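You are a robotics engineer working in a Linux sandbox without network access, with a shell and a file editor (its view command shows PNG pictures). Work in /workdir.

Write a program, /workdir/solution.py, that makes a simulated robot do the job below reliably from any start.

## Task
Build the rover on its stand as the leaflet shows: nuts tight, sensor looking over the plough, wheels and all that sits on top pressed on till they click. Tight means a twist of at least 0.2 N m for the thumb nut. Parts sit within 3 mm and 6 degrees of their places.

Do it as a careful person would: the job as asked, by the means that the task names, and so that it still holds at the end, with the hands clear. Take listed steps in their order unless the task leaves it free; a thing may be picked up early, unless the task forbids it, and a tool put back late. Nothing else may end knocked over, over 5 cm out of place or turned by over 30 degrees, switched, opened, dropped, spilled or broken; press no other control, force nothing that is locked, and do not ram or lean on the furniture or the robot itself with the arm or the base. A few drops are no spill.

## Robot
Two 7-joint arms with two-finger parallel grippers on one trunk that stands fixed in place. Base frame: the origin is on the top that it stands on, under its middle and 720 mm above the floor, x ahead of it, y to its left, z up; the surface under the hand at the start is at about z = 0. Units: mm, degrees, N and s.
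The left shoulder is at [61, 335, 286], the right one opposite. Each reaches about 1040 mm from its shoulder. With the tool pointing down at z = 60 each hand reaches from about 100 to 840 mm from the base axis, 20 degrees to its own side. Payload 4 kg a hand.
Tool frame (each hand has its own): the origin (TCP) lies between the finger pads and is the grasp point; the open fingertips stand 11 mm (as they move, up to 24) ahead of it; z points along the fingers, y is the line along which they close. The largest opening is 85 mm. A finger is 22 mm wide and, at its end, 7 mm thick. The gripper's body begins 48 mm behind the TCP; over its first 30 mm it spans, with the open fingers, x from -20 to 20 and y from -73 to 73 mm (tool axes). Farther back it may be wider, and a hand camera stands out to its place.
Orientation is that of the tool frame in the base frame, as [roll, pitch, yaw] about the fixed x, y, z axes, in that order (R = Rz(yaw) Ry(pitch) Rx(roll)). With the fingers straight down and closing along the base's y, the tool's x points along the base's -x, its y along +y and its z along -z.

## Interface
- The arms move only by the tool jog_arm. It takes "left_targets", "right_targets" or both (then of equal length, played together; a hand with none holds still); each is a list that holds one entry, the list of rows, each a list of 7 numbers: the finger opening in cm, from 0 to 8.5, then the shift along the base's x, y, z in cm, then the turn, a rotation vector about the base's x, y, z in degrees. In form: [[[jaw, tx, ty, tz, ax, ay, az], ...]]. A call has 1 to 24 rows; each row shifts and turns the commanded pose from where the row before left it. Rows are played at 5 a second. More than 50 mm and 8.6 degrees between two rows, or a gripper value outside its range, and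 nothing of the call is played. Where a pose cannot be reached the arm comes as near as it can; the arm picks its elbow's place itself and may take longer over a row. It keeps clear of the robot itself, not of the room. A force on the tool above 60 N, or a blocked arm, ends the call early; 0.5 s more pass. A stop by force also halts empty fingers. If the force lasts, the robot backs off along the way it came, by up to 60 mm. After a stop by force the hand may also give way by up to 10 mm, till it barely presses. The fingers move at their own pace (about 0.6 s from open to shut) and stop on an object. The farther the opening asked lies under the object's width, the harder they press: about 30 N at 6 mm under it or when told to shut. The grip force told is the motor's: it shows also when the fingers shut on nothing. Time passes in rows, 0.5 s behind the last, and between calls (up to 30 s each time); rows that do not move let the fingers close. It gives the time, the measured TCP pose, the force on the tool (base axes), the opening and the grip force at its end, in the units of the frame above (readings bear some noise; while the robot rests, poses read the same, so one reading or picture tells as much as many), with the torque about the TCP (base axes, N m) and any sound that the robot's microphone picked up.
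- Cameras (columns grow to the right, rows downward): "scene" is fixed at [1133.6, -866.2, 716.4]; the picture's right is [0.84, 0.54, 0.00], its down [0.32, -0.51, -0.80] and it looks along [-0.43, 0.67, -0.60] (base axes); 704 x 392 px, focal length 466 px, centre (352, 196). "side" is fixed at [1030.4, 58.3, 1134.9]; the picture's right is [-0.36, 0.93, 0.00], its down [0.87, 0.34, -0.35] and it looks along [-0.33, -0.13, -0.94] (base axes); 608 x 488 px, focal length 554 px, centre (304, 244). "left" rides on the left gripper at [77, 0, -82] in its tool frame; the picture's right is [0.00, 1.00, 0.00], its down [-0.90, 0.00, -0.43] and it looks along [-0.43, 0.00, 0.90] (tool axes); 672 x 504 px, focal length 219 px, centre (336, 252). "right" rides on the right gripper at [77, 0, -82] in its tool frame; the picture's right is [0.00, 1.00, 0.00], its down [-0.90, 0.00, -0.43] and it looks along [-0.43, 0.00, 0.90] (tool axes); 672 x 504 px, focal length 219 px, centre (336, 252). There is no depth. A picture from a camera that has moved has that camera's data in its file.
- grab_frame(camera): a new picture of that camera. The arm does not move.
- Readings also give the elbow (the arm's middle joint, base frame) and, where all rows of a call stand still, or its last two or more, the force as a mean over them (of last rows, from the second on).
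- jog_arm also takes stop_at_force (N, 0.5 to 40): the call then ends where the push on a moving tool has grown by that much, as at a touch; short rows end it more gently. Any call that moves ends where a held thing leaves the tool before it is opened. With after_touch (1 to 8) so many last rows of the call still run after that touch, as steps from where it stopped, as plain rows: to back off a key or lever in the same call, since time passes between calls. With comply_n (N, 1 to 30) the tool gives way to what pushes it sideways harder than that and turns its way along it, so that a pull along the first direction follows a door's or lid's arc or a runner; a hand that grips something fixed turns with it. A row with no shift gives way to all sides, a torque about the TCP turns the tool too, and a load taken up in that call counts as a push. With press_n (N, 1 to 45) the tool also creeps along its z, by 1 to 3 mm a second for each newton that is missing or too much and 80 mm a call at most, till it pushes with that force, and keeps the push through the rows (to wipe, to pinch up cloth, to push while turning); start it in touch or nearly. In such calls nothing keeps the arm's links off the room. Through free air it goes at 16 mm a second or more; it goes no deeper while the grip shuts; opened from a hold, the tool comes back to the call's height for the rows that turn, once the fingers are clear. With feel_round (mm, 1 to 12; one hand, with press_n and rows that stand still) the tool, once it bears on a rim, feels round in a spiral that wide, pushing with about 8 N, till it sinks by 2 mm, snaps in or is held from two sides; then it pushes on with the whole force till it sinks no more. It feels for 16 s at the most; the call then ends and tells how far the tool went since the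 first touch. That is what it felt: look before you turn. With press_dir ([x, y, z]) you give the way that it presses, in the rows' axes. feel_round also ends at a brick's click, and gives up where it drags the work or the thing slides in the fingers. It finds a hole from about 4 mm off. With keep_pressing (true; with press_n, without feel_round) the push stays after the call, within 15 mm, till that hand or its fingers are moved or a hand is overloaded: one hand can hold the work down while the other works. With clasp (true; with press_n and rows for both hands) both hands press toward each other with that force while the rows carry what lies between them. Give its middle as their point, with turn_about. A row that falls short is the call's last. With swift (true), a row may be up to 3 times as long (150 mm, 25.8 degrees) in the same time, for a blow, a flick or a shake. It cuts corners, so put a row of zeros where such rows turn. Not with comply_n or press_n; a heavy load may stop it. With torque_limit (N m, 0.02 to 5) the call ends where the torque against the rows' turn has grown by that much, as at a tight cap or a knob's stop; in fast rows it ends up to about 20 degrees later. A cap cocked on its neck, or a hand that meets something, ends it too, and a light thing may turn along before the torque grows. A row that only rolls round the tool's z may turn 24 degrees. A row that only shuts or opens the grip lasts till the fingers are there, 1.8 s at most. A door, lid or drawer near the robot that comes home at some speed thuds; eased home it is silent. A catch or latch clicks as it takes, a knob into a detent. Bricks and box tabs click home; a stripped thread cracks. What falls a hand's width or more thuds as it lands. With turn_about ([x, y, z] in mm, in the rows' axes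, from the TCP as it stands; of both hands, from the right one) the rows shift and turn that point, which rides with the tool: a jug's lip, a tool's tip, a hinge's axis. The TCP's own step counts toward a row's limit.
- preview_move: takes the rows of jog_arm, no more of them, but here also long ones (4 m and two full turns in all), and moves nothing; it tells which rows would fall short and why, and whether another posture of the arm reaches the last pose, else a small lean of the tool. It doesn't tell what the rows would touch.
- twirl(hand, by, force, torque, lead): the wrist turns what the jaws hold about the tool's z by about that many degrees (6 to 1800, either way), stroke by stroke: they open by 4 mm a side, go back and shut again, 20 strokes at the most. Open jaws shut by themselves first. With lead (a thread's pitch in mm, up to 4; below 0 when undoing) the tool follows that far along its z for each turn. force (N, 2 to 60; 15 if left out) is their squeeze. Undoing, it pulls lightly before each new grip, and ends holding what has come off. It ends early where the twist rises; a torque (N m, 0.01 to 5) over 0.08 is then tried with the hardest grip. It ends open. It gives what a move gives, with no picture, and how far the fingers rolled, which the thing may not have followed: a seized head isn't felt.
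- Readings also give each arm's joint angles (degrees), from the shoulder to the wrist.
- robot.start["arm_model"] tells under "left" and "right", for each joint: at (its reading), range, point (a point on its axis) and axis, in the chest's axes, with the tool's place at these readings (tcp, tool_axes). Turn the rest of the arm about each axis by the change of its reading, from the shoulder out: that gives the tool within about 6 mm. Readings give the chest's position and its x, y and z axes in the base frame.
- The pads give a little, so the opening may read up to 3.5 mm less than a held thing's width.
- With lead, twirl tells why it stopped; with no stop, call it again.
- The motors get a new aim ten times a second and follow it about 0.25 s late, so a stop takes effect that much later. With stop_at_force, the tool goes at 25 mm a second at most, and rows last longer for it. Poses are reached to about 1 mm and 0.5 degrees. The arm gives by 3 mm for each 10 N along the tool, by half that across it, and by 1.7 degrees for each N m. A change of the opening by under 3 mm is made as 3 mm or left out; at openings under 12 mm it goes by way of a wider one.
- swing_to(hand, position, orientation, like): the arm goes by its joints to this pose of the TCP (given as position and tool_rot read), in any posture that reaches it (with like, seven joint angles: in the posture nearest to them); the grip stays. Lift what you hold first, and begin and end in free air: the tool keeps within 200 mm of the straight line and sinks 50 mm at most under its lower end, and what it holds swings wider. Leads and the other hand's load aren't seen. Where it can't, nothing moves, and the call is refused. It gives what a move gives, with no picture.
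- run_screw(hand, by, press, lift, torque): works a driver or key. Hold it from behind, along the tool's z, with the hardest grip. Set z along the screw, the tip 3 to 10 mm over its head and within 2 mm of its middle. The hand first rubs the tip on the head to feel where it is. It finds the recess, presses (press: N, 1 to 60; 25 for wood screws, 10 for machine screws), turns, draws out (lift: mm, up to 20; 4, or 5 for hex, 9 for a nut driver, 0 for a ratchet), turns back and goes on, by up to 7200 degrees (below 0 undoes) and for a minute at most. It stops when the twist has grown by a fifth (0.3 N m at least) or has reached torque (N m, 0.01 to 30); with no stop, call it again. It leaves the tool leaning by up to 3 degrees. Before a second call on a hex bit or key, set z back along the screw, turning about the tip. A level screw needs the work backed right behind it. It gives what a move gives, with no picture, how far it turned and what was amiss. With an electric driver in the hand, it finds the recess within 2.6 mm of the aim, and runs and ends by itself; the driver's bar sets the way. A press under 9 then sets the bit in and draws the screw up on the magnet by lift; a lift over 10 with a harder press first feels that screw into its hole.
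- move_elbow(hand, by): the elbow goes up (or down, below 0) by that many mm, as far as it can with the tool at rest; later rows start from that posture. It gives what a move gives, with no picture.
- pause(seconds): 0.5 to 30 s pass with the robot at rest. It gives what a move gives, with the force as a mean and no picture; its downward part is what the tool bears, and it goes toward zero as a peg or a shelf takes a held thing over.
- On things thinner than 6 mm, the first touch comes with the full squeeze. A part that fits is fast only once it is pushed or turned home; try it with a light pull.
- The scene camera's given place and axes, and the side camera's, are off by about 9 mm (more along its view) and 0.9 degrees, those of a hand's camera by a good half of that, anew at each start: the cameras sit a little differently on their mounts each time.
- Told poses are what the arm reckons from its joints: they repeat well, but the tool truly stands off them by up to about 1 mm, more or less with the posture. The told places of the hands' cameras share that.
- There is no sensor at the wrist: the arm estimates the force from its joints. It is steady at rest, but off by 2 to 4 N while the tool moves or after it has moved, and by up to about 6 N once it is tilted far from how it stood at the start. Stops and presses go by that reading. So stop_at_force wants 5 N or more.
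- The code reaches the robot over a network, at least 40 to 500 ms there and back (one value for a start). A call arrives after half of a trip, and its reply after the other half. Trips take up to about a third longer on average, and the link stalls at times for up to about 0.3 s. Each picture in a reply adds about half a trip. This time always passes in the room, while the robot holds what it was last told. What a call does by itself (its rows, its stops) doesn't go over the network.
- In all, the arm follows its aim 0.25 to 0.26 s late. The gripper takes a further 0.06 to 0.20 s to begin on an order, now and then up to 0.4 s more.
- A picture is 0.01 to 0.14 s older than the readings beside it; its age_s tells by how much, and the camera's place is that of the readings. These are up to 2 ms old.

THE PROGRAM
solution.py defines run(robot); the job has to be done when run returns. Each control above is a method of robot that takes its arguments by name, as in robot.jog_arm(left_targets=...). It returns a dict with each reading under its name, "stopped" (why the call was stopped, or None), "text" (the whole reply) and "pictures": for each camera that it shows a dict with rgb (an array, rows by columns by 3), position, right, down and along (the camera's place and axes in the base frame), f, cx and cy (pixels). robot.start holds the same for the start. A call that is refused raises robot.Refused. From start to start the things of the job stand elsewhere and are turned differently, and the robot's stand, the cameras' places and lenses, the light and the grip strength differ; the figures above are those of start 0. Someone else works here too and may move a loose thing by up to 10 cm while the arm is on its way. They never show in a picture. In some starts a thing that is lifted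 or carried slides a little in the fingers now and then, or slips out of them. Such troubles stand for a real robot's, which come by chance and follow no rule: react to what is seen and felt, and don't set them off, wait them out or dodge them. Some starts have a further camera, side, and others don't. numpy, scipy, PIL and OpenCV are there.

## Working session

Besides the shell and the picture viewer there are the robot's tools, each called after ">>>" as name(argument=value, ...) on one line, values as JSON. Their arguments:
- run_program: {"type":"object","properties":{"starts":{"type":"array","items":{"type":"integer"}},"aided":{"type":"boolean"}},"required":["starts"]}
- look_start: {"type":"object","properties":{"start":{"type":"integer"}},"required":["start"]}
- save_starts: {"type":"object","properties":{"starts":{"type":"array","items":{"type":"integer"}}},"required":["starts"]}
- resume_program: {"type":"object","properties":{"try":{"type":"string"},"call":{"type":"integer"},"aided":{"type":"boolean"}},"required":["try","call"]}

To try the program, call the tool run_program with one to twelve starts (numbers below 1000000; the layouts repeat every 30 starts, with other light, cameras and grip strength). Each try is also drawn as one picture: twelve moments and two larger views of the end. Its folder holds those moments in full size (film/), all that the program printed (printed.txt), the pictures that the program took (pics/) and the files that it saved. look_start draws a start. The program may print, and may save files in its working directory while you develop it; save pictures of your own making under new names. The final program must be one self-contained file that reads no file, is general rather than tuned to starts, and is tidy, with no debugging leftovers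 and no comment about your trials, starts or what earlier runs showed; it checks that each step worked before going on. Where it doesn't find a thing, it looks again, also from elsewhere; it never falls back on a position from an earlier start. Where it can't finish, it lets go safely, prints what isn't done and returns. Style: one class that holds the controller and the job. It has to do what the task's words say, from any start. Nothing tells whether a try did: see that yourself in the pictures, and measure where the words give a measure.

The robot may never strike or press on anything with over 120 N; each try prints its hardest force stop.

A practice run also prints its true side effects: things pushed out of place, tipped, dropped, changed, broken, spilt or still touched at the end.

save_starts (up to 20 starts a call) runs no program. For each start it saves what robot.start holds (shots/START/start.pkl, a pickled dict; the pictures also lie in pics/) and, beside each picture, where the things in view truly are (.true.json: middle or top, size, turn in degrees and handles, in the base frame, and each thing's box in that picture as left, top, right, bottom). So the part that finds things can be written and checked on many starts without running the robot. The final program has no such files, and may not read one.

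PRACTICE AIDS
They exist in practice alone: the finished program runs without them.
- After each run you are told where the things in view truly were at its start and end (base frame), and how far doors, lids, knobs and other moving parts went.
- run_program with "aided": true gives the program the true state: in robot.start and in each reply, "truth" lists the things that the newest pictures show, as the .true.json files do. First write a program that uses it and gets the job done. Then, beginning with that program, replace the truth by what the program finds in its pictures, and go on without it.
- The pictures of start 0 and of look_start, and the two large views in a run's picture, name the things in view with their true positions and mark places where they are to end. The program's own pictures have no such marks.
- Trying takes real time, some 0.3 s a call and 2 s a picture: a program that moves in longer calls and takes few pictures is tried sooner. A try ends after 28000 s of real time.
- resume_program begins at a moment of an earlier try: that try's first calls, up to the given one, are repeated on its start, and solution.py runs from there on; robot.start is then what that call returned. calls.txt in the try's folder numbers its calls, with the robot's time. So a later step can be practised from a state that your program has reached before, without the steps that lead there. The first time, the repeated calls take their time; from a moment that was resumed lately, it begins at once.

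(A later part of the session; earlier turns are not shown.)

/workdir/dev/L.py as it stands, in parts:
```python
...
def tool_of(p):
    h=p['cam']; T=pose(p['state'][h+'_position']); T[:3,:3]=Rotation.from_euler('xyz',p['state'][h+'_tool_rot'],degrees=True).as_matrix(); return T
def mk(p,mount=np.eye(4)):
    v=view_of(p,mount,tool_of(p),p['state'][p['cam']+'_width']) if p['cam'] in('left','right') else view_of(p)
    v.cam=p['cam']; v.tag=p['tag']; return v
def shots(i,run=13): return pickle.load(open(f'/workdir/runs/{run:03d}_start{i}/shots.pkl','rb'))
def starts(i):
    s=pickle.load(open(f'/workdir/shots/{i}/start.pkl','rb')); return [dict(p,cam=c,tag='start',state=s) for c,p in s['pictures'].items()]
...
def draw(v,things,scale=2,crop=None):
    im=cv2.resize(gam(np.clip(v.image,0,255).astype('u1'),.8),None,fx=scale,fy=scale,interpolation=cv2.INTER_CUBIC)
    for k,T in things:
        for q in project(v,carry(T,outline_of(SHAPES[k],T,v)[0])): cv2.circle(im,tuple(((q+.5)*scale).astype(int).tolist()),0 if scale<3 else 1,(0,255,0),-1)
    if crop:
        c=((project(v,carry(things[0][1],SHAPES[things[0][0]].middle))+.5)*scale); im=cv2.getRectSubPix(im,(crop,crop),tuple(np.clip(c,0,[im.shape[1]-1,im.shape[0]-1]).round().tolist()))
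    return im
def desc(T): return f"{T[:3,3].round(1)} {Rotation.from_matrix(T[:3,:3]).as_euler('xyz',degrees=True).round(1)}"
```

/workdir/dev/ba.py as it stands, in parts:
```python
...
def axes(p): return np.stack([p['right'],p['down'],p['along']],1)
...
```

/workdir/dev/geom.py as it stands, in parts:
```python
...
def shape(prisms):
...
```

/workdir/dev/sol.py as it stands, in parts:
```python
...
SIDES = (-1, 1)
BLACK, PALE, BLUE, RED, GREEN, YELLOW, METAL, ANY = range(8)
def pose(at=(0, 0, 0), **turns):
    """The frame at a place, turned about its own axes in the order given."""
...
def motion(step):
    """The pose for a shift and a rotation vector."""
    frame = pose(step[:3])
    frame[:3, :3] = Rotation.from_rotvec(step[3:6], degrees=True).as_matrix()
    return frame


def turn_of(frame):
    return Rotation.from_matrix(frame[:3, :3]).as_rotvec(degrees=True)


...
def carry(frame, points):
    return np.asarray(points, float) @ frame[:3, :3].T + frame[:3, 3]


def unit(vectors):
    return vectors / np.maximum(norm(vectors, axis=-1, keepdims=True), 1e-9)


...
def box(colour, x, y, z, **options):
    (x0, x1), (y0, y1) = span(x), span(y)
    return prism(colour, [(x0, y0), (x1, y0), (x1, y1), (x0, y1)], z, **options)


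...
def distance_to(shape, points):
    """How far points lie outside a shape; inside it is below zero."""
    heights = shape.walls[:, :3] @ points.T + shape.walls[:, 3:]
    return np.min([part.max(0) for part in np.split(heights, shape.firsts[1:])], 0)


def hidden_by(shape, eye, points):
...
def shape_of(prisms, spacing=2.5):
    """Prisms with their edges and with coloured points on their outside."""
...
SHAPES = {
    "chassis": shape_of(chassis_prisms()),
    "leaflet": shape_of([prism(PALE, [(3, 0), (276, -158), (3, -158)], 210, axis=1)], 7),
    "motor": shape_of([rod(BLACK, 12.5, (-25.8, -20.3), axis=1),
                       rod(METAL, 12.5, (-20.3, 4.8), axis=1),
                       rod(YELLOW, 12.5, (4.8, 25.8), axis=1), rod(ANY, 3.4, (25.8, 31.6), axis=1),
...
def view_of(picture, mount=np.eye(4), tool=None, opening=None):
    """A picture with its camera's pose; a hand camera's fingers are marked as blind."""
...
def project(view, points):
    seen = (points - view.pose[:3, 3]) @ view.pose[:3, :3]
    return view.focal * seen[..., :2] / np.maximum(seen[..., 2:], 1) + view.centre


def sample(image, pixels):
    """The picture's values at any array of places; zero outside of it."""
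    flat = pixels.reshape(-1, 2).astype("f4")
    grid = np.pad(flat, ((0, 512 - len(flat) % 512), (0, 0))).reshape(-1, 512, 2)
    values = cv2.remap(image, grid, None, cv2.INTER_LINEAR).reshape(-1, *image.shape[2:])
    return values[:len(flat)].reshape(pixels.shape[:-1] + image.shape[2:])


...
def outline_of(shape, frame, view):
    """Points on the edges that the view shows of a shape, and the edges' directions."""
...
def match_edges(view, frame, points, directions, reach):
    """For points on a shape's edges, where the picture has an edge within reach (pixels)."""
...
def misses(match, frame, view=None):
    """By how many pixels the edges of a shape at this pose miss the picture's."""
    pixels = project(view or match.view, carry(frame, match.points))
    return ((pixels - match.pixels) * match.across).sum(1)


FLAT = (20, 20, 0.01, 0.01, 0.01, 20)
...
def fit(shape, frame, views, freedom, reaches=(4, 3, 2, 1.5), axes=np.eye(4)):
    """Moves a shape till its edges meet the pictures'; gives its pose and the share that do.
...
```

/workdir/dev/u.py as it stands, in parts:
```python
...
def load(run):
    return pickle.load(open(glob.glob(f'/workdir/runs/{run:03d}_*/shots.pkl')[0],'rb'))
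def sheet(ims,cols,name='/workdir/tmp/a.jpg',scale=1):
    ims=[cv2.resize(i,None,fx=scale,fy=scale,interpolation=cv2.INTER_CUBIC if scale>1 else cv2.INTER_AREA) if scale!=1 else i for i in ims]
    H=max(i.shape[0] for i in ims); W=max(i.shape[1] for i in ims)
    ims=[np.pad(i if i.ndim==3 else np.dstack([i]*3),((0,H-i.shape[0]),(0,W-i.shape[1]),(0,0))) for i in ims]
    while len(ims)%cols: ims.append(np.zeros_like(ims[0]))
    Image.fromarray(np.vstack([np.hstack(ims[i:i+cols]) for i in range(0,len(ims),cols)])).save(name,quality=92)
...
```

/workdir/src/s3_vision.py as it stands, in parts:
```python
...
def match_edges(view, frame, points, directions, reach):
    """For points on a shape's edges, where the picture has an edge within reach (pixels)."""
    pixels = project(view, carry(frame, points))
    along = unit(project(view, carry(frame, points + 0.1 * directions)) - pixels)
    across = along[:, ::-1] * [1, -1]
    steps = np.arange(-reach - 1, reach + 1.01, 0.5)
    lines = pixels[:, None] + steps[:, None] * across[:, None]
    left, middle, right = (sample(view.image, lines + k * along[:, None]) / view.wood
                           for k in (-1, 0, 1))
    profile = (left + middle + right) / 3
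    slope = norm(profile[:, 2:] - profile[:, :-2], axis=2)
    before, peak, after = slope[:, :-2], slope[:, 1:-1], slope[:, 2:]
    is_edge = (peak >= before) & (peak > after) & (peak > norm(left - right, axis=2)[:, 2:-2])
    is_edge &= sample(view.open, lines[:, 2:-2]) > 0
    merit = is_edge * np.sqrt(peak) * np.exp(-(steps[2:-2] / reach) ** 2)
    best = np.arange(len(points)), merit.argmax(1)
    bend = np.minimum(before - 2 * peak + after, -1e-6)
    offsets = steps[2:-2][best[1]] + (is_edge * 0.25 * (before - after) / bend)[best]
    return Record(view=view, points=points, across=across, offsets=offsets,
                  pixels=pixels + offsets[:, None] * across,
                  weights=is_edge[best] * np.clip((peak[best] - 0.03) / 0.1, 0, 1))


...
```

```bash
cd /workdir/src; cat > s4_search.py <<'E'
def ramp(value, zero, one):
    return np.clip((value - zero) / (one - zero), 0, 1)


def tints_of(view):
    """For each pixel, how much it looks like each colour, with the table's wood as reference."""
    if view.tints is None:
        r, g, b = cv2.split(np.log((view.image + 6) / (view.wood + 6)))
        light, red, blue = (r + g + b) / 3, r - g, b - g
        plain = ramp(red, 0.25, 0.12) * ramp(red, -0.5, -0.35) * ramp(blue, 0.7, 0.55)
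        grey = plain * ramp(blue - red, 0.08, 0.22)
        black = plain * ramp(light - 0.3 * grey, -0.55, -0.9) * ramp(blue, -0.2, 0)
        view.tints = np.dstack([
            black, grey * ramp(light, -0.9, -0.5), ramp(blue, 0.5, 0.7),
            ramp(red, 0.15, 0.35) * ramp(blue, -0.1, 0.1),
            ramp(red, -0.3, -0.45) * ramp(blue, 0.5, 0.35),
            ramp(blue, -0.1, -0.3) * ramp(red, 0.25, 0.15),
            np.maximum(grey, ramp(abs(light), 0.2, 0.5))]).astype("f4")
    return view.tints


CELL = 3.0


def colour_space(views, low, high):
    """For each cell of a block of space, how much the views agree on each colour there."""
    counts = ((np.subtract(high, low)) / CELL).astype(int)
    sums = np.zeros((*counts[::-1], 8), "f4")
    for view in views:
        rows, columns = np.indices(view.open.shape)
        rays = unit(np.dstack([columns - view.centre[0], rows - view.centre[1],
                               np.full(rows.shape, view.focal)]))
        weight = view.open * (np.maximum(-rays @ view.pose[2, :3], 0) * 300 / view.pose[2, 3]) ** 2
        layers = (np.dstack([tints_of(view), view.open]) * weight[..., None]).astype("f4")
        halves = layers[..., :4].copy(), layers[..., 4:].copy()
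        lens = np.c_[np.eye(3, 2) * view.focal, [*view.centre, 1]]
        camera = lens @ (inv(view.pose) @ pose(low))[:3] * [CELL, CELL, CELL, 1]
        for level, (k, half) in product(range(counts[2]), enumerate(halves)):
            plane = np.c_[camera[:, :2], camera[:, 2] * level + camera[:, 3]]
            sums[level, :, :, 4 * k:4 * k + 4] += cv2.warpPerspective(
                half, plane, counts[:2].tolist(), flags=cv2.INTER_LINEAR | cv2.WARP_INVERSE_MAP)
    sums[..., :7] /= sums[..., 7:] + 0.1
    return Record(shares=sums, low=np.array(low, float), counts=counts)


def pattern_of(shape, frame):
    """Points that should and that shouldn't show a shape's colours from above, with weights."""
    upward = shape.normals @ frame[2, :3]
    chance = np.clip(upward + 0.35, 0, 1) * (shape.colours != ANY)
    chance /= np.sqrt(np.bincount(shape.colours, chance) + 1e-9)[shape.colours]
    picks = np.random.default_rng(0).choice(len(chance), 130, p=chance / chance.sum())
    outside = shape.points[picks] + 8 * shape.normals[picks]
    outside += 3 * unit(outside - shape.middle)
    free = distance_to(shape, outside) > 5
    points = np.vstack([shape.points[picks] - shape.normals[picks], outside[free]])
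    weights = np.r_[np.full(130, 1 / 130), np.full(free.sum(), -0.7 / free.sum())]
    return carry(frame, points), shape.colours[np.r_[picks, picks[free]]], weights


def likely_poses(shape, space, frames, count):
    """Slides the shape over the table in each of these attitudes; gives the best matches."""
    nx, ny, nz = space.counts
    strides, shares, found = np.array([8, 8 * nx, 8 * nx * ny]), space.shares.ravel(), []
    colours = np.setdiff1d(shape.colours, [ANY, METAL])
    coloured = np.max([space.shares[..., c].max(0) for c in colours], 0) > 0.35
    rows, columns = np.nonzero(cv2.dilate(coloured.astype("u1"), np.ones((7, 7))))
    for frame in frames:
        frame = pose(-carry(frame, shape.middle) * [1, 1, 0]) @ frame
        points, colours, weights = pattern_of(shape, frame)
        cells = np.round(points / CELL).astype(int)
        cells[:, 2] = np.clip(cells[:, 2], 0, nz - 1)
        (x0, y0, _), (x1, y1, _) = -cells.min(0), space.counts - cells.max(0)
        inside = (columns >= x0) & (columns < x1) & (rows >= y0) & (rows < y1)
        places, offsets = (8 * (rows * nx + columns))[inside], cells @ strides + colours
        places = places[np.argsort(-shares[offsets[:14, None] + places].sum(0))[:1500]]
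        merits = weights @ shares[offsets[:, None] + places]
        shifts = space.low + CELL * np.c_[places // 8 % nx, places // 8 // nx, 0 * places]
        for _ in range(count if len(places) else 0):
            best = merits.argmax()
            found.append((merits[best], pose(shifts[best]) @ frame))
            merits[norm(shifts - shifts[best], axis=1) < 25] = -1
    return sorted(found, key=lambda match: -match[0])


def colour_match(shape, frame, views):
    """The share of a shape's visible skin that has its colour in the views."""
    picks = np.flatnonzero(shape.colours != ANY)[::len(shape.points) // 400]
    right, shown = np.zeros(ANY), np.zeros(ANY)
    for view in views:
        pixels = project(view, carry(frame, shape.points[picks]))
        seen = sample(view.open, pixels) > 0
        seen &= ~hidden_by(shape, carry(inv(frame), view.pose[:3, 3]), shape.points[picks])
        tints = sample(tints_of(view), pixels)[np.arange(len(picks)), shape.colours[picks]]
        right += np.bincount(shape.colours[picks], seen * tints, ANY)
        shown += np.bincount(shape.colours[picks], seen, ANY)
    return (right / np.sqrt(shown + 1)).sum() / (np.sqrt(shown).sum() + 1)


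def mount_error(shape, frame, views):
    """How a hand camera sits off its told place, from several views of one standing thing."""
    matches = []
    for view in views:
        space = colour_space([view], frame[:3, 3] - [180, 180, 0], frame[:3, 3] + [180, 180, 90])
        turns = [frame @ pose(z=angle) for angle in (-4, -2, 0, 2, 4)]
        fits = [fit(shape, guess, [view], (9, 9, 9, 1, 1, 3), (5, 4, 3, 2, 1.5))
                for _, guess in likely_poses(shape, space, turns, 1)[:3]]
        seen, share = max(fits, key=lambda f: f[1], default=(None, 0))
        if share > 0.4:
            matches.append(match_edges(view, seen, *outline_of(shape, seen, view), 1.5))

    def errors(x):
        placed = frame @ pose((x[6], x[7], 0), z=x[8])
        moved = [Record(**{**vars(m.view), "pose": m.view.told @ motion(x)}) for m in matches]
        return np.concatenate([m.weights * misses(m, placed, v) for m, v in zip(matches, moved)])

    if len(matches) < 4:
        return None
    return motion(least_squares(errors, np.zeros(9), loss="soft_l1", f_scale=0.5).x)


E
cat > ../dev/t4.py <<'E'
from L import *
PAL=np.array([[0,0,0],[255,255,255],[0,0,255],[255,0,0],[0,200,0],[255,255,0]])
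ims=[]
for i,k in ((0,6),(1,11),(2,12),(3,4),(4,13),(5,9),(7,14),(8,15),(6,15)):
    t=tints_of(mk(shots(i)[k]))[:400,:,:6]; s=t.sum(2,keepdims=True); ims.append(((t@PAL+np.maximum(1-s,0)*[150,110,130])/np.maximum(s,1)).astype('u1'))
sheet(ims,3,scale=.8)
sh=SHAPES['chassis']; C={}
for i in range(30):
    t=time.time(); V=[mk(p) for p in starts(i) if p['cam']!='side']
    sp=colour_space(V,(300,-600,0),(1000,600,90)); t1=time.time()-t
    F=likely_poses(sh,sp,[pose(z=a) for a in range(0,360,6)],1); C[i]=F[0][1]
    print(i,[(round(float(m),2),desc(T)) for m,T in F[:2]],round(t1,1),round(time.time()-t,1))
pickle.dump(C,open('C0.pkl','wb'))
E
cd ../dev; python t4.py
```

```text
0 [(0.29, '[ 642. -147.    0.] [0. 0. 0.]'), (0.27, '[ 642. -147.    0.] [  0.   0. 180.]')] 0.6 1.1
1 [(0.33, '[ 588. -207.    0.] [  0.   0. 180.]'), (0.32, '[ 588. -207.    0.] [0. 0. 0.]')] 0.6 1.0
2 [(0.23, '[ 639. -150.    0.] [  0.   0. 180.]'), (0.23, '[ 648. -147.    0.] [  0.   0. 174.]')] 0.6 1.0
3 [(0.3, '[ 585. -204.    0.] [  0.   0. 180.]'), (0.29, '[ 585. -201.    0.] [0. 0. 0.]')] 0.5 0.9
4 [(0.2, '[597. 189.   0.] [  0.   0. 168.]'), (0.2, '[588. 219.   0.] [   0.    0. -174.]')] 0.5 0.8
5 [(0.28, '[ 639. -147.    0.] [  0.   0. 180.]'), (0.28, '[ 636. -150.    0.] [0. 0. 0.]')] 0.5 0.9
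6 [(0.32, '[ 591. -252.    0.] [0. 0. 0.]'), (0.31, '[ 591. -252.    0.] [  0.   0. 180.]')] 0.5 0.9
7 [(0.31, '[ 591. -150.    0.] [  0.   0. 180.]'), (0.3, '[ 588. -150.    0.] [0. 0. 0.]')] 0.6 0.9
8 [(0.31, '[ 594. -144.    0.] [  0.   0. 180.]'), (0.31, '[ 594. -144.    0.] [0. 0. 0.]')] 0.5 1.0
9 [(0.29, '[ 588. -198.    0.] [0. 0. 0.]'), (0.28, '[ 591. -189.    0.] [ 0.  0. -6.]')] 0.6 1.1
10 [(0.27, '[ 636. -147.    0.] [0. 0. 0.]'), (0.26, '[ 639. -147.    0.] [  0.   0. 180.]')] 0.6 1.1
11 [(0.31, '[ 648. -150.    0.] [0. 0. 0.]'), (0.3, '[ 648. -150.    0.] [  0.   0. 180.]')] 0.7 1.2
12 [(0.29, '[ 633. -156.    0.] [  0.   0. 180.]'), (0.28, '[ 633. -156.    0.] [0. 0. 0.]')] 0.5 1.0
13 [(0.33, '[ 645. -153.    0.] [0. 0. 0.]'), (0.3, '[ 645. -153.    0.] [  0.   0. 180.]')] 0.5 1.0
14 [(0.29, '[591. 198.   0.] [  0.   0. 174.]'), (0.29, '[594. 198.   0.] [0. 0. 0.]')] 0.6 0.9
15 [(0.33, '[ 651. -150.    0.] [  0.   0. 180.]'), (0.33, '[ 651. -150.    0.] [0. 0. 0.]')] 0.5 1.0
16 [(0.29, '[ 588. -147.    0.] [0. 0. 0.]'), (0.28, '[ 588. -147.    0.] [  0.   0. 180.]')] 0.5 0.8
17 [(0.31, '[ 642. -147.    0.] [0. 0. 0.]'), (0.28, '[ 639. -144.    0.] [ 0.  0. -6.]')] 0.6 1.0
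18 [(0.33, '[ 642. -153.    0.] [0. 0. 0.]'), (0.32, '[ 645. -153.    0.] [  0.   0. 180.]')] 0.6 1.1
19 [(0.28, '[ 594. -144.    0.] [0. 0. 0.]'), (0.28, '[ 594. -147.    0.] [  0.   0. 180.]')] 0.6 1.0
20 [(0.31, '[ 600. -195.    0.] [  0.   0. 180.]'), (0.28, '[ 597. -198.    0.] [0. 0. 0.]')] 0.6 1.0
21 [(0.3, '[ 597. -153.    0.] [0. 0. 0.]'), (0.28, '[ 597. -150.    0.] [ 0.  0. -6.]')] 0.6 1.0
22 [(0.28, '[ 639. -141.    0.] [  0.   0. 180.]'), (0.26, '[ 639. -144.    0.] [0. 0. 0.]')] 0.6 1.1
23 [(0.33, '[ 645. -156.    0.] [0. 0. 0.]'), (0.31, '[ 645. -156.    0.] [  0.   0. 180.]')] 0.6 1.1
24 [(0.25, '[588. 141.   0.] [  0.   0. -54.]'), (0.24, '[588. 201.   0.] [  0.   0. 174.]')] 0.6 1.0
25 [(0.32, '[ 591. -150.    0.] [  0.   0. 180.]'), (0.32, '[ 591. -150.    0.] [0. 0. 0.]')] 0.7 1.1
26 [(0.27, '[ 657. -150.    0.] [0. 0. 0.]'), (0.27, '[ 660. -147.    0.] [  0.   0. 180.]')] 0.6 1.0
27 [(0.31, '[ 591. -192.    0.] [0. 0. 0.]'), (0.27, '[ 594. -192.    0.] [  0.   0. 180.]')] 0.5 1.0
28 [(0.28, '[ 648. -144.    0.] [0. 0. 0.]'), (0.28, '[ 654. -147.    0.] [ 0.  0. -6.]')] 0.7 1.1
29 [(0.27, '[ 645. -153.    0.] [0. 0. 0.]'), (0.26, '[ 642. -153.    0.] [ 0.  0. -6.]')] 0.7 1.2
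```

View /workdir/tmp/a.jpg

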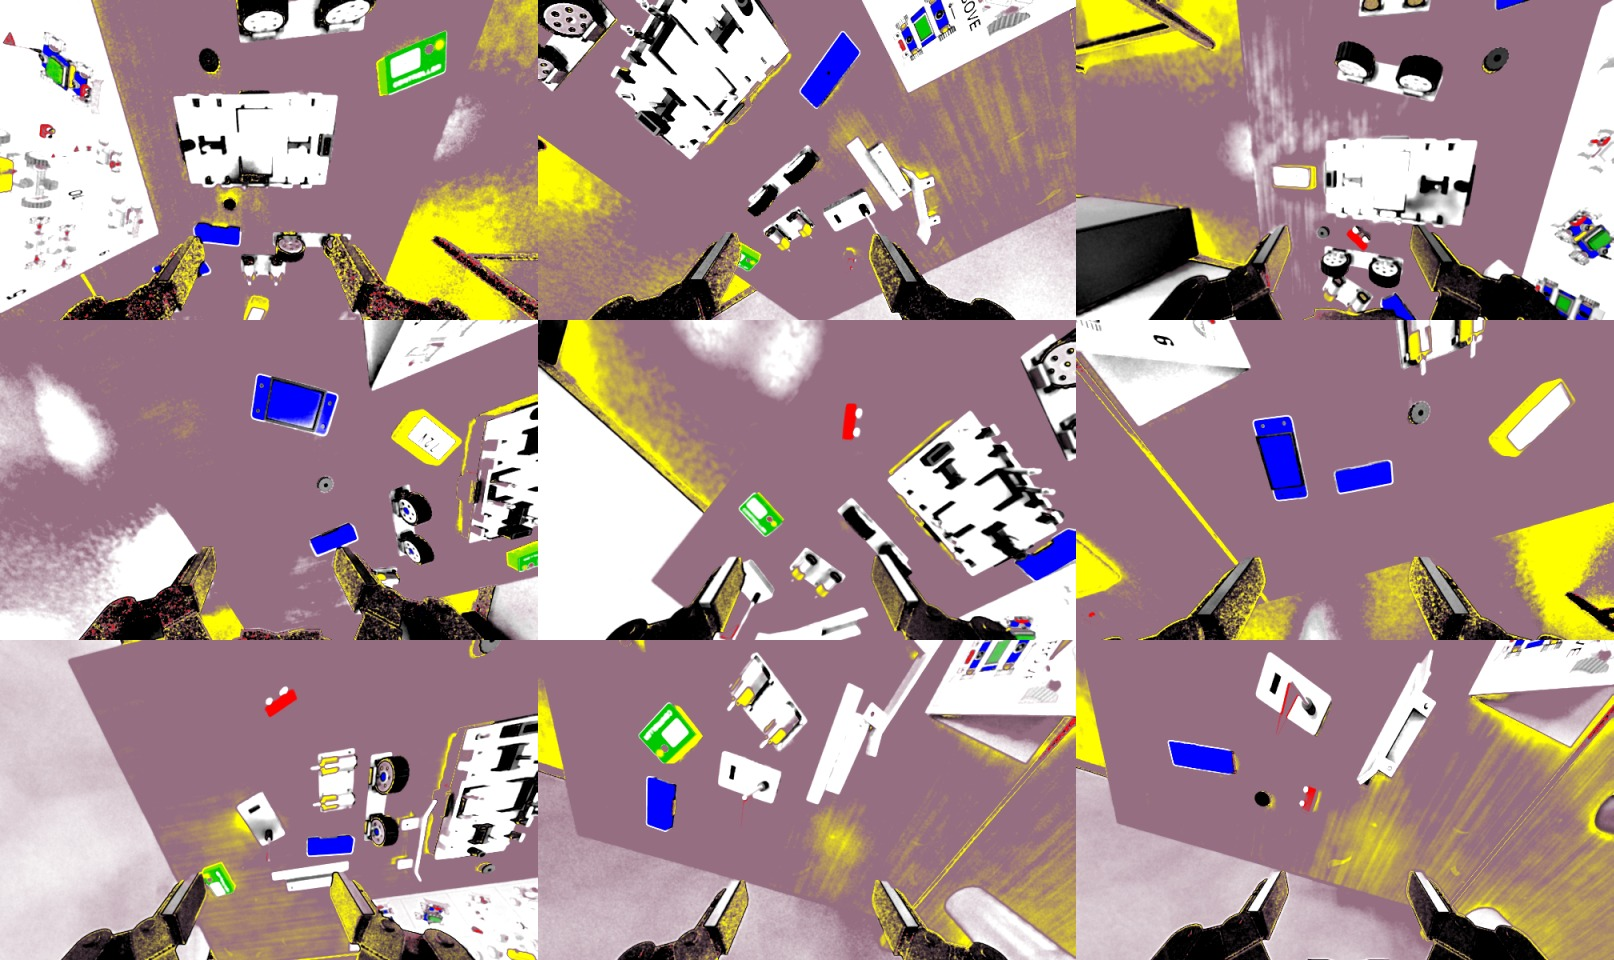

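```bash
cd /workdir/dev; cat > t5.py <<'E'
from L import *
from multiprocessing import Pool
sh=SHAPES['chassis']; C0=pickle.load(open('C0.pkl','rb'))
def one(i):
    S=[s for s in shots(i) if s['cam'] in('left','right')]; V=[mk(s) for s in S]; t=time.time(); c=C0[i][:3,3]
    sp=colour_space(V,c-[240,240,0],c+[240,240,90])
    F=likely_poses(sh,sp,[pose(z=a) for a in range(0,360,4)],1); T=F[0][1]; out=f"{i} {[(round(float(m),2),int(turn_of(T)[2])) for m,T in F[:3]]}"
    if T[0,0]<0: T=T@pose(z=180)
    X={}
    for h in('left','right'):
        X[h]=mount_error(sh,T,[v for v in V if v.cam==h and sample(v.open,project(v,T[:3,3][None]))[0]]); out+=' '+(desc(X[h]) if X[h] is not None else 'None')
        if X[h] is None: X[h]=np.eye(4)
    V=[mk(s,X[s['cam']]) for s in S]; V=[v for v in V if sample(v.open,project(v,T[:3,3][None]))[0]]
    T,q=fit(sh,T,V,FLAT); T2,q2=fit(sh,T@pose(z=180),V,FLAT)
    each=[fit(sh,T,[v],(9,9,9,.01,.01,3),(2,1.5)) for v in V]
    print(out,'\n    ',desc(T),round(q,2),round(q2,2),np.std([e[0][:3,3] for e in each],0),np.array([e[1] for e in each]),round(time.time()-t),flush=True)
    return X,T
if __name__=='__main__':
    pickle.dump(Pool(2).map(one,range(12)),open('X13.pkl','wb'))
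E
python t5.py
```

```text
2 [(0.29, 0), (0.28, 180), (0.28, 4)] None [ 1.2 -4.3  2. ] [ 0.2  0.3 -0. ] 
     [ 640.8 -152.3    0. ] [ 0.   0.  -0.4] 0.21 0.3 [0.73 0.96 1.2 ] [0.52 0.16 0.43 0.23 0.28 0.3  0.42 0.1  0.09 0.24 0.19 0.11] 6
0 [(0.36, 0), (0.35, 180), (0.33, 176)] [ 1.6 -0.5  7.4] [ 0.1  0.3 -0.1] [2.3 0.8 0.2] [ 0.4 -0.6 -0.2] 
     [ 641.4 -149.8    0. ] [-0. -0.  0.] 0.49 0.43 [0.4  0.73 0.7 ] [0.46 0.46 0.43 0.49 0.5  0.51 0.49 0.49 0.51 0.54 0.52 0.56] 6
1 [(0.34, 0), (0.34, 176), (0.33, 180)] [1.6 0.4 2.8] [-0.7 -0.2 -0.4] [ 2.2  1.4 -7.4] [-0.2  0.6 -0.2] 
     [ 591.  -201.9   -0. ] [-0.   0.   0.2] 0.29 0.44 [0.79 1.04 0.76] [0.54 0.58 0.33 0.32 0.37 0.31 0.37 0.6  0.65 0.63 0.63 0.65] 5
3 [(0.33, 0), (0.32, 176), (0.31, 180)] [-0.8 -0.8  2. ] [-0.6  0.4  0.1] [-5.2  4.7 -9.6] [-0.   0.2 -0.3] 
     [ 591.2 -200.     0. ] [ 0.  -0.   0.1] 0.54 0.49 [0.17 0.38 0.44] [0.46 0.52 0.55 0.53 0.55 0.6  0.62 0.53 0.55 0.55 0.58 0.58] 5
4 [(0.32, 0), (0.3, 180), (0.29, 4)] [-0.   0.3 -0.3] [ 0.1 -0.1  0.4] None 
     [590.1 199.9  -0. ] [-0. -0.  0.] 0.29 0.27 [1.2  0.86 1.38] [0.4  0.42 0.13 0.15 0.12 0.15 0.12 0.42 0.43 0.48 0.42 0.45] 5
6 [(0.34, 180), (0.33, 0), (0.31, -4)] [-1.   1.  -6.6] [-0.2 -0.5 -0.1] [ 0.2 -0.4  3.2] [0.  0.5 0.1] 
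     [ 591.8 -250.3    0. ] [ 0. -0.  0.] 0.45 0.41 [0.33 0.64 0.58] [0.49 0.54 0.5  0.54 0.57 0.53 0.55 0.54 0.62 0.61 0.59 0.61] 5
5 [(0.29, 0), (0.28, 176), (0.28, 180)] [ 1.9 -1.5 -7.1] [ 0.4  0.2 -0.1] [ 4.2  2.2 15. ] [-0.2  0.1  0.1] 
     [ 641.3 -150.     0. ] [-0. -0.  0.] 0.41 0.38 [0.82 0.65 0.9 ] [0.5  0.51 0.48 0.45 0.51 0.56 0.46 0.53 0.55 0.55 0.61 0.61] 5
7 [(0.37, 0), (0.37, 180), (0.32, 176)] [-0.   1.8 -2. ] [-0.1 -0.  -0.1] [ 1.1  1.6 -2.2] [-0.1 -0.1 -0. ] 
     [ 590.6 -149.9   -0. ] [-0.  -0.   0.1] 0.49 0.44 [0.8  0.86 0.58] [0.6  0.45 0.65 0.65 0.62 0.67 0.7  0.4  0.51 0.49 0.51 0.52] 5
8 [(0.33, 0), (0.32, 180), (0.31, 4)] [-1.1 -3.8 -1.6] [-0.1 -0.5  0.1] [-2.  -2.4  0.8] [-0.2 -0.2  0. ] 
     [ 591.8 -150.6   -0. ] [-0. -0.  0.] 0.53 0.48 [0.45 0.71 0.68] [0.53 0.45 0.58 0.59 0.59 0.64 0.64 0.49 0.5  0.51 0.52 0.53] 5
10 [(0.31, 0), (0.31, 176), (0.31, -4)] [-4.3  3.7  4.7] [-0.   0.3 -0. ] [ 0.2  4.6 -1.3] [ 0.1 -0.2  0.1] 
     [ 640.6 -149.7    0. ] [ 0.  -0.   0.1] 0.49 0.45 [0.41 0.64 0.45] [0.51 0.55 0.56 0.55 0.59 0.61 0.62 0.56 0.58 0.56 0.64 0.62] 5
9 [(0.33, 180), (0.32, 0), (0.31, -4)] [-5.3 -4.7  7.5] [-0.2  0.5  0.2] [-0.3  0.7  4.2] [-0.1 -0.2 -0. ] 
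     [ 592.3 -198.9   -0. ] [-0. -0.  0.] 0.43 0.42 [0.62 0.65 0.48] [0.47 0.51 0.47 0.51 0.48 0.49 0.49 0.54 0.57 0.59 0.56 0.58] 5
11 [(0.3, 0), (0.29, -4), (0.28, 180)] [-6.1 -0.6  2.8] [ 0.4 -0.2 -0.5] [ 1.1 -4.7 -0.1] [ 0.2 -0.1  0.2] 
     [ 634.8 -149.4   -0. ] [-0. -0.  0.] 0.23 0.26 [0.51 0.65 0.72] [0.28 0.27 0.19 0.26 0.28 0.23 0.23 0.28 0.28 0.24 0.29 0.25] 6
```

```bash
cd /workdir/src; python - <<'E'
s=open('s3_vision.py').read()
s=s.replace("""    return Record(view=view, points=points, across=across, offsets=offsets,
""","""    return Record(view=view, points=points, across=across, offsets=offsets,
                  strength=np.sqrt(np.minimum(peak, 0.4)),
""")
a=s.index("FLAT = ")
s=s[:a]+'''def best_step(matches, slopes, freedom):
    """Of many steps within the freedom, the one that lays a shape's edges on the strongest."""
    strength = np.vstack([m.strength for m in matches])
    picks, width = np.arange(0, len(strength), len(strength) // 700 + 1), strength.shape[1]
    rng, steps = np.random.default_rng(0), np.zeros((1, 6))
    for spread in (1, 0.4, 0.15):
        jumps = rng.uniform(-spread, spread, (900, 6)) * freedom
        steps = np.vstack([steps, np.resize(steps, (900, 6)) + jumps])
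        columns = np.round(2 * steps @ slopes[:, picks]).astype(int) + width // 2
        merits = strength[picks, columns.clip(0, width - 1)] * (columns >= 0) * (columns < width)
        steps = steps[np.argsort(-merits.sum(1))[:15]]
    return steps[0]


def fit(shape, frame, views, freedom, reaches=(9, 2.5, 2, 1.5), axes=np.eye(4)):
    """Moves a shape till its edges meet the pictures'; gives its pose and the share that do.

    freedom is how far it may be off along and about the axes.
    """
    pivot = axes.copy()
    pivot[:3, 3] = carry(frame, shape.middle)
    rest, step, stiffness = inv(pivot) @ frame, np.zeros(6), 4 / (np.square(freedom) + 1e-6)
    for reach in reaches:
        matches = [match_edges(v, frame, *outline_of(shape, frame, v), reach) for v in views]
        weights = np.concatenate([m.weights for m in matches])
        trials = [pivot @ motion(step + nudge) @ rest for nudge in 0.01 * np.eye(7, 6)]
        errors = np.array([np.concatenate([misses(m, t) for m in matches]) for t in trials])
        slopes = (errors[:6] - errors[6]) * 100
        change = best_step(matches, slopes, freedom) if reach > 5 else np.zeros(6)
        for scale in () if reach > 5 else (reach, reach / 2, reach / 3):
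            weighted = slopes * weights / (1 + ((errors[6] + change @ slopes) / scale) ** 2) ** 2
            change = -np.linalg.solve(weighted @ slopes.T + np.diag(stiffness),
                                      weighted @ errors[6] + stiffness * step)
        step += change
        frame = pivot @ motion(step) @ rest
    met = np.minimum(3 * weights, 1) * np.exp(-((errors[6] + change @ slopes) / 0.9) ** 2)
    return frame, met.sum() / (len(met) + 10)


'''
open('s3_vision.py','w').write(s)
s=open('s4_search.py').read()
a=s.index("def mount_error")
s=s[:a]+'''def mount_error(shape, frame, views):
    """How a hand camera sits off its told place, from several views of one standing thing."""
    def placed(x):
        return frame @ pose((x[6], x[7], 0), z=x[8])

    def mounted(view, x):
        return Record(**{**vars(view), "pose": view.told @ motion(x)})

    def errors(x):
        return np.concatenate([m.weights * misses(m, placed(x), mounted(m.view, x))
                               for m in matches] + [x[:6] * [1, 1, 0.5, 9, 9, 9]])

    x = np.zeros(9)
    for freedom, reach in (((14, 14, 12, 0.7, 0.7, 4), 14), ((8, 8, 6, 0.5, 0.5, 2), 9),
                           ((3, 3, 3, 0.3, 0.3, 1), 3)):
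        fits = [(view, *fit(shape, placed(x), [view], freedom, (reach, 3, 2, 1.5)))
                for view in (mounted(view, x) for view in views)]
        bar = max([0.25] + [0.65 * share for _, _, share in fits])
        matches = [match_edges(view, seen, *outline_of(shape, seen, view), 1.5)
                   for view, seen, share in fits if share > bar]
        x = least_squares(errors, x, loss="soft_l1").x
    return motion(x) if len(matches) >= 4 else None


'''
open('s4_search.py','w').write(s)
E
cd ../dev; sed -i 's/FLAT/(9,9,0,0,0,4)/g; s/np.std(\[e\[0\]\[:3,3\] for e in each\],0)/*[f([e[0][:3,3] for e,v in zip(each,V) if v.cam==h],0) for h in X for f in (np.mean,np.std)]/; s/np.array(\[e\[1\] for e in each\])/round(min(e[1] for e in each),2)/' t5.py; python t5.py
```

```text
0 [(0.36, 0), (0.35, 180), (0.33, 176)] [ 1.6 -0.5  7.4] [ 0.1  0.3 -0.1] [2.7 0.4 0.5] [ 0.3 -0.6 -0.1] 
     [ 641.7 -149.9   -0. ] [-0. -0. -0.] 0.49 0.43 [ 641.15 -149.2     0.63] [0.5  0.88 0.77] [ 641.95 -149.9    -0.21] [0.18 0.18 0.31] 0.43 5
2 [(0.29, 0), (0.28, 180), (0.28, 4)] [-3.6  6.  -7.7] [ 0.1 -0.2  0.4] [ 1.1 -4.3  2. ] [ 0.2  0.3 -0. ] 
     [ 641.  -149.4   -0. ] [ 0.  -0.   0.2] 0.49 0.44 [ 640.87 -148.83    0.73] [0.6  0.83 0.91] [ 640.47 -149.9     0.62] [0.6  0.82 0.7 ] 0.42 5
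1 [(0.34, 0), (0.34, 176), (0.33, 180)] [1.7 0.3 2.7] [-0.7 -0.2 -0.4] [ 2.2  1.4 -7.4] [-0.2  0.5 -0.2] 
     [ 591.3 -199.7    0. ] [ 0.  -0.  -0.1] 0.48 0.44 [ 590.63 -199.86    0.2 ] [0.21 0.35 0.27] [ 592.34 -199.01   -0.26] [0.32 0.18 0.55] 0.56 5
3 [(0.33, 0), (0.32, 176), (0.31, 180)] [-0.9 -0.9  2. ] [-0.6  0.4  0.1] [-5.3  4.4 -9.7] [-0.1  0.2 -0.3] 
     [ 591.3 -199.9    0. ] [ 0.  -0.   0.1] 0.54 0.49 [ 591.09 -200.02    0.12] [0.15 0.32 0.46] [ 591.23 -199.89    0.45] [0.22 0.38 0.51] 0.46 5
4 [(0.32, 0), (0.3, 180), (0.29, 4)] [-0.1 -0.1 -0.4] [ 0.  -0.1  0.5] [-3.9  1.7 12.7] [-0.2  0.8 -0.1] 
     [589.8 200.1   0. ] [-0. -0.  0.] 0.46 0.42 [589.8  200.37   0.54] [0.44 0.76 0.74] [589.53 200.25   0.03] [0.16 0.13 0.13] 0.41 5
6 [(0.34, 180), (0.33, 0), (0.31, -4)] [-1.3  0.7 -6.5] [-0.2 -0.4 -0.1] [ 0.1 -0.3  3.2] [0.  0.5 0.1] 
     [ 591.7 -250.5    0. ] [ 0. -0.  0.] 0.45 0.41 [ 591.92 -250.58    0.88] [0.36 0.66 0.38] [ 591.39 -249.71    0.09] [0.15 0.21 0.31] 0.5 5
5 [(0.29, 0), (0.28, 176), (0.28, 180)] [ 2.  -1.6 -7.1] [ 0.3  0.2 -0.1] [ 4.8  1.8 15.1] [-0.2  0.   0.3] 
     [ 640.6 -150.     0. ] [-0.   0.  -0.1] 0.46 0.41 [ 641.05 -149.91    0.55] [0.44 0.69 0.57] [ 639.99 -149.57   -0.25] [0.32 0.17 0.36] 0.49 5
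7 [(0.37, 0), (0.37, 180), (0.32, 176)] [-0.   0.9 -2.3] [-0.2 -0.1  0. ] [ 1.1  1.6 -2.1] [-0.1 -0.1 -0. ] 
     [ 590.6 -149.9   -0. ] [-0.  -0.   0.1] 0.51 0.46 [ 591.31 -148.69    0.55] [0.68 0.69 0.79] [ 590.31 -150.09   -0.2 ] [0.13 0.27 0.22] 0.45 5
8 [(0.33, 0), (0.32, 180), (0.31, 4)] [-1.1 -3.6 -1.5] [-0.1 -0.5  0.1] [-2.  -2.4  0.8] [-0.2 -0.2  0. ] 
     [ 591.8 -150.6   -0. ] [-0. -0.  0.] 0.53 0.48 [ 591.98 -149.74    0.58] [0.52 0.83 0.76] [ 591.61 -150.6    -0.05] [0.17 0.19 0.41] 0.45 5
10 [(0.31, 0), (0.31, 176), (0.31, -4)] [-4.2  3.6  4.7] [-0.   0.3 -0. ] [ 0.2  4.6 -1.3] [ 0.1 -0.2  0.1] 
     [ 640.6 -149.8    0. ] [ 0. -0.  0.] 0.49 0.45 [ 640.78 -150.15    0.33] [0.29 0.36 0.33] [ 640.18 -149.17    0.01] [0.25 0.44 0.51] 0.52 5
9 [(0.33, 180), (0.32, 0), (0.31, -4)] [-5.3 -4.6  7.5] [-0.2  0.5  0.2] [-0.1  0.5  4.8] [-0.1 -0.2 -0. ] 
     [ 592.3 -199.3   -0. ] [-0.  -0.   0.1] 0.47 0.42 [ 592.42 -198.66    0.44] [0.35 0.51 0.57] [ 591.65 -199.83   -0.01] [0.22 0.28 0.29] 0.47 5
11 [(0.3, 0), (0.29, -4), (0.28, 180)] [-6.  -0.9  2.7] [ 0.3 -0.2 -0.4] [ 0.9 -4.7 -0.1] [ 0.2 -0.1  0.2] 
     [ 641.2 -149.4   -0. ] [-0. -0.  0.] 0.51 0.46 [ 641.18 -149.      0.28] [0.31 0.38 0.29] [ 640.67 -149.63   -0.03] [0.19 0.47 0.53] 0.41 5
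```

```bash
cd /workdir/dev; cat > t6.py <<'E'
from L import *
R=pickle.load(open('X13.pkl','rb')); ims=[]; A=[]
F=shape_of([box(ANY,11,(s*42.6,s*49.2),(-27,10)) for s in SIDES]); SHAPES['f']=F
for i in range(12):
    for h in('left','right'):
        S=[s for s in shots(i) if s['cam']==h]; V=[]
        for s in S:
            v=view_of(s,R[i][0][h]); v.pose=inv(tool_of(s))@v.pose; v.open[345:]=0; V.append(v)
        v.image=np.mean([u.image/u.wood for u in V],0).astype('f4')*170; v.wood=np.ones(3,'f4')*100
        T,q=fit(F,np.eye(4),[v],(5,5,5,0,0,1)); A.append(np.r_[T[:3,3],turn_of(T)[2],q,R[i][0][h][2,3]])
        if i in(3,5): ims.append(draw(v,[('f',T)],3)[750:1200,500:1500])
A=np.array(A); print(A.T); print(A.mean(0),A.std(0)); sheet(ims,2,scale=.8)
E
python t6.py
```

```text
[[ 2.46  0.02  0.48  0.83  0.45  0.38  2.17  0.3   0.73 -0.04  0.77  1.8   0.78  0.47  1.19 -0.69  0.41 -1.51  0.07  0.1   0.48  1.02  2.53  0.43]
 [-0.36  1.95  0.35  1.43 -0.27 -0.95 -0.02  0.05  0.26 -1.47 -0.31 -0.27 -0.52  0.42 -0.51 -0.56 -0.14  0.83 -0.68  0.01 -0.04 -0.97 -0.33 -0.74]
 [-0.    0.55  0.4   0.2  -0.2  -0.78  0.32 -0.54 -0.65  0.42 -0.1   0.2   0.91 -0.16  0.06  0.44  0.66 -0.4   0.11  0.28  0.98 -0.33 -0.    0.22]
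 [-0.22  0.05  0.02  0.15  0.02 -0.1   0.24 -0.19  0.04 -0.37 -0.05 -0.3  -0.06 -0.04 -0.14 -0.02 -0.14 -0.02 -0.16  0.05  0.04 -0.01  0.21 -0.04]
 [ 0.5   0.42  0.66  0.73  0.5   0.45  0.43  0.61  0.44  0.52  0.61  0.44  0.59  0.59  0.5   0.76  0.53  0.63  0.46  0.39  0.53  0.54  0.41  0.49]
 [ 7.37  0.53  2.7  -7.45 -7.75  1.97  2.04 -9.74 -0.43 12.72 -7.14 15.14 -6.55  3.23 -2.27 -2.11 -1.47  0.81  7.51  4.76  4.69 -1.32  2.69 -0.07]]
[ 0.65 -0.12  0.11 -0.04  0.53  0.83] [0.9  0.73 0.45 0.14 0.1  6.06]
```

View /workdir/tmp/a.jpg

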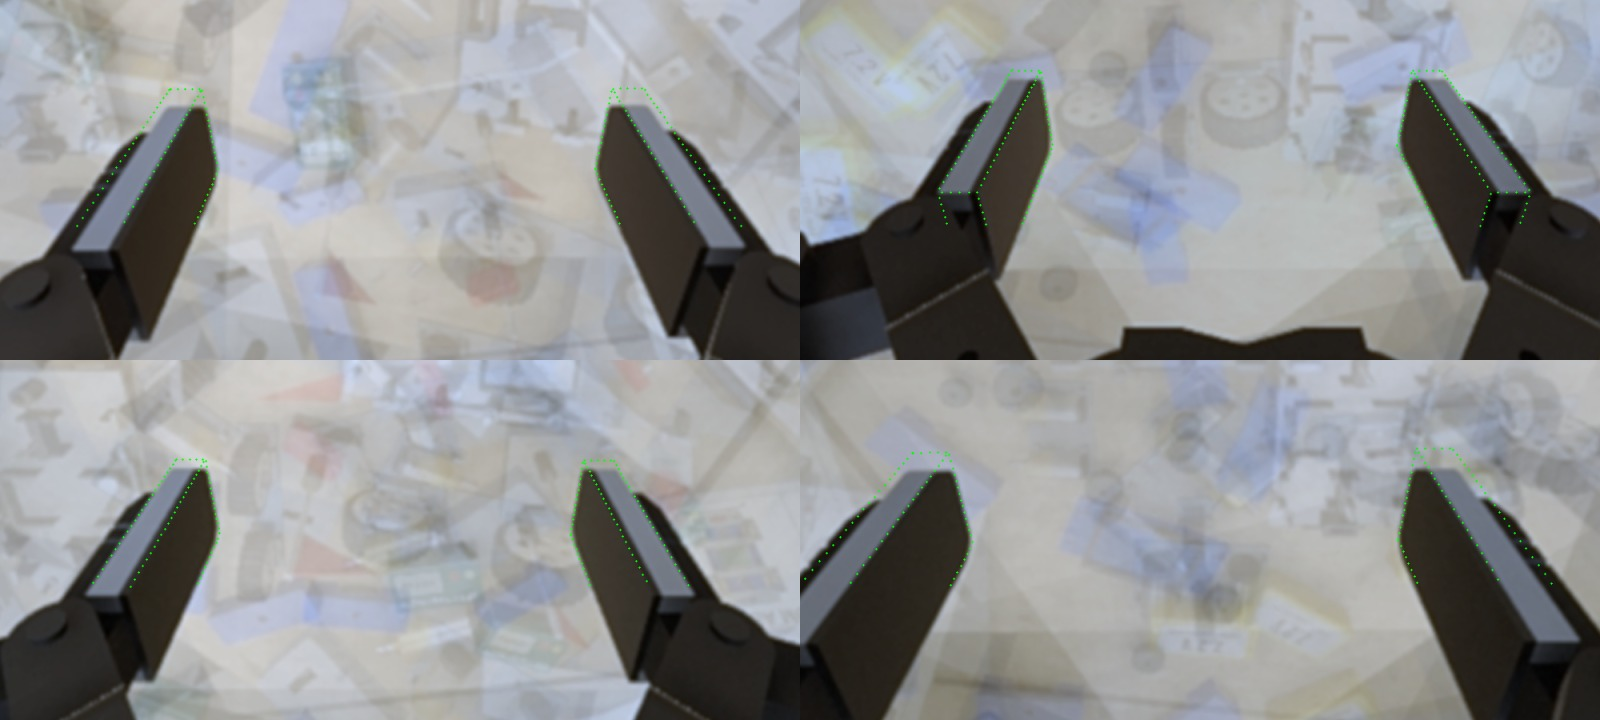

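```bash
cd /workdir/dev; cat > t7.py <<'E'
from L import *
R=pickle.load(open('X13.pkl','rb')); W=[]
for i in range(12):
    for h in('left','right'):
        V=[]
        for s in [s for s in shots(i) if s['cam']==h]:
            v=view_of(s,R[i][0][h]); v.pose=inv(tool_of(s))@v.pose; V.append(v)
        v.image=np.mean([u.image/u.wood for u in V],0).astype('f4')*170; v.wood=np.ones(3,'f4')*100; W.append(v)
# lines on the inner face y=42.55: tip line, lower edge; and the tip's top edge along y
def lines(p):
    zt,xl,xt,zb=p
    return [((-8,42.55,zt),(7,42.55,zt)),((xl,42.55,6),(xl,42.55,-20)),((xt,43.5,zt),(xt,48,zt)),((-xl,45,zb),(-xl,48,zb))]
p=np.array([10,-10.5,9,-27.]); off=np.zeros((24,3))
def pts(p,o):
    P=[];D=[]
    for a,b in lines(p):
        for s in SIDES: P.append(np.linspace(a,b,8)*[1,s,1]); D.append(np.tile(unit(np.subtract(b,a)*[1,s,1]),(8,1)))
    return np.vstack(P)+o,np.vstack(D)
for reach in (5,3,2):
    M=[match_edges(v,np.eye(4),*pts(p,o),reach) for v,o in zip(W,off)]
    def err(x):
        o=x[4:].reshape(24,3); return np.concatenate([m.weights*((project(m.view,pts(x[:4],k)[0])-m.pixels)*m.across).sum(1) for m,k in zip(M,o)]+[o.ravel()*.5])
    r=least_squares(err,np.r_[p,off.ravel()],loss='soft_l1',f_scale=.5); p=r.x[:4]; off=r.x[4:].reshape(24,3)
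    e=r.fun[:24*64].reshape(24,8,8); print(p,off.mean(0),off.std(0),np.median(abs(e),(0,2)))
print(off.T); print(np.median(e,0))
E
python t7.py
```

```text
[  9.98 -10.43   8.74 -26.49] [ 0.12 -0.1   0.04] [0.56 0.72 0.45] [0.1  0.11 0.08 0.09 0.23 0.16 0.15 0.19]
[ 10.03 -10.4    8.74 -26.39] [ 0.09 -0.11 -0.  ] [0.56 0.71 0.45] [0.08 0.09 0.08 0.08 0.28 0.16 0.17 0.22]
[ 10.02 -10.42   8.73 -26.42] [ 0.11 -0.1   0.  ] [0.56 0.72 0.45] [0.08 0.1  0.08 0.08 0.26 0.17 0.17 0.2 ]
[[ 0.45 -0.32  0.28  0.58  0.37  0.1   0.09  0.12  0.47 -0.28  0.54 -0.2   0.61  0.3   0.96 -0.92  0.18 -1.74 -0.22 -0.37  0.3   0.84  0.27  0.19]
 [-0.35  1.96  0.32  1.41 -0.27 -0.91 -0.03  0.08  0.24 -1.36 -0.3  -0.27 -0.5   0.43 -0.46 -0.55 -0.1   0.83 -0.64 -0.03 -0.07 -0.96 -0.25 -0.72]
 [-0.1   0.4   0.29  0.27 -0.31 -0.91  0.15 -0.5  -0.8   0.21 -0.17  0.    0.91 -0.25  0.1   0.53  0.48 -0.58 -0.14  0.11  0.81 -0.31 -0.16 -0.02]]
[[-0.45 -0.02  0.01  0.    0.02 -0.    0.05 -0.07]
 [ 0.35 -0.   -0.07 -0.1  -0.03 -0.08 -0.07 -0.  ]
 [ 0.1   0.01  0.   -0.05 -0.05 -0.05 -0.08 -0.1 ]
 [-0.1  -0.04 -0.03 -0.01 -0.03 -0.02  0.02  0.  ]
 [-0.13 -0.04 -0.13 -0.2  -0.19  0.03  0.19  0.23]
 [-0.   -0.05 -0.01  0.11  0.12 -0.03 -0.19 -0.2 ]
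 [-0.   -0.09 -0.09 -0.07 -0.07 -0.08 -0.1  -0.11]
 [-0.22 -0.13 -0.1  -0.08 -0.05 -0.05 -0.05 -0.06]]
```

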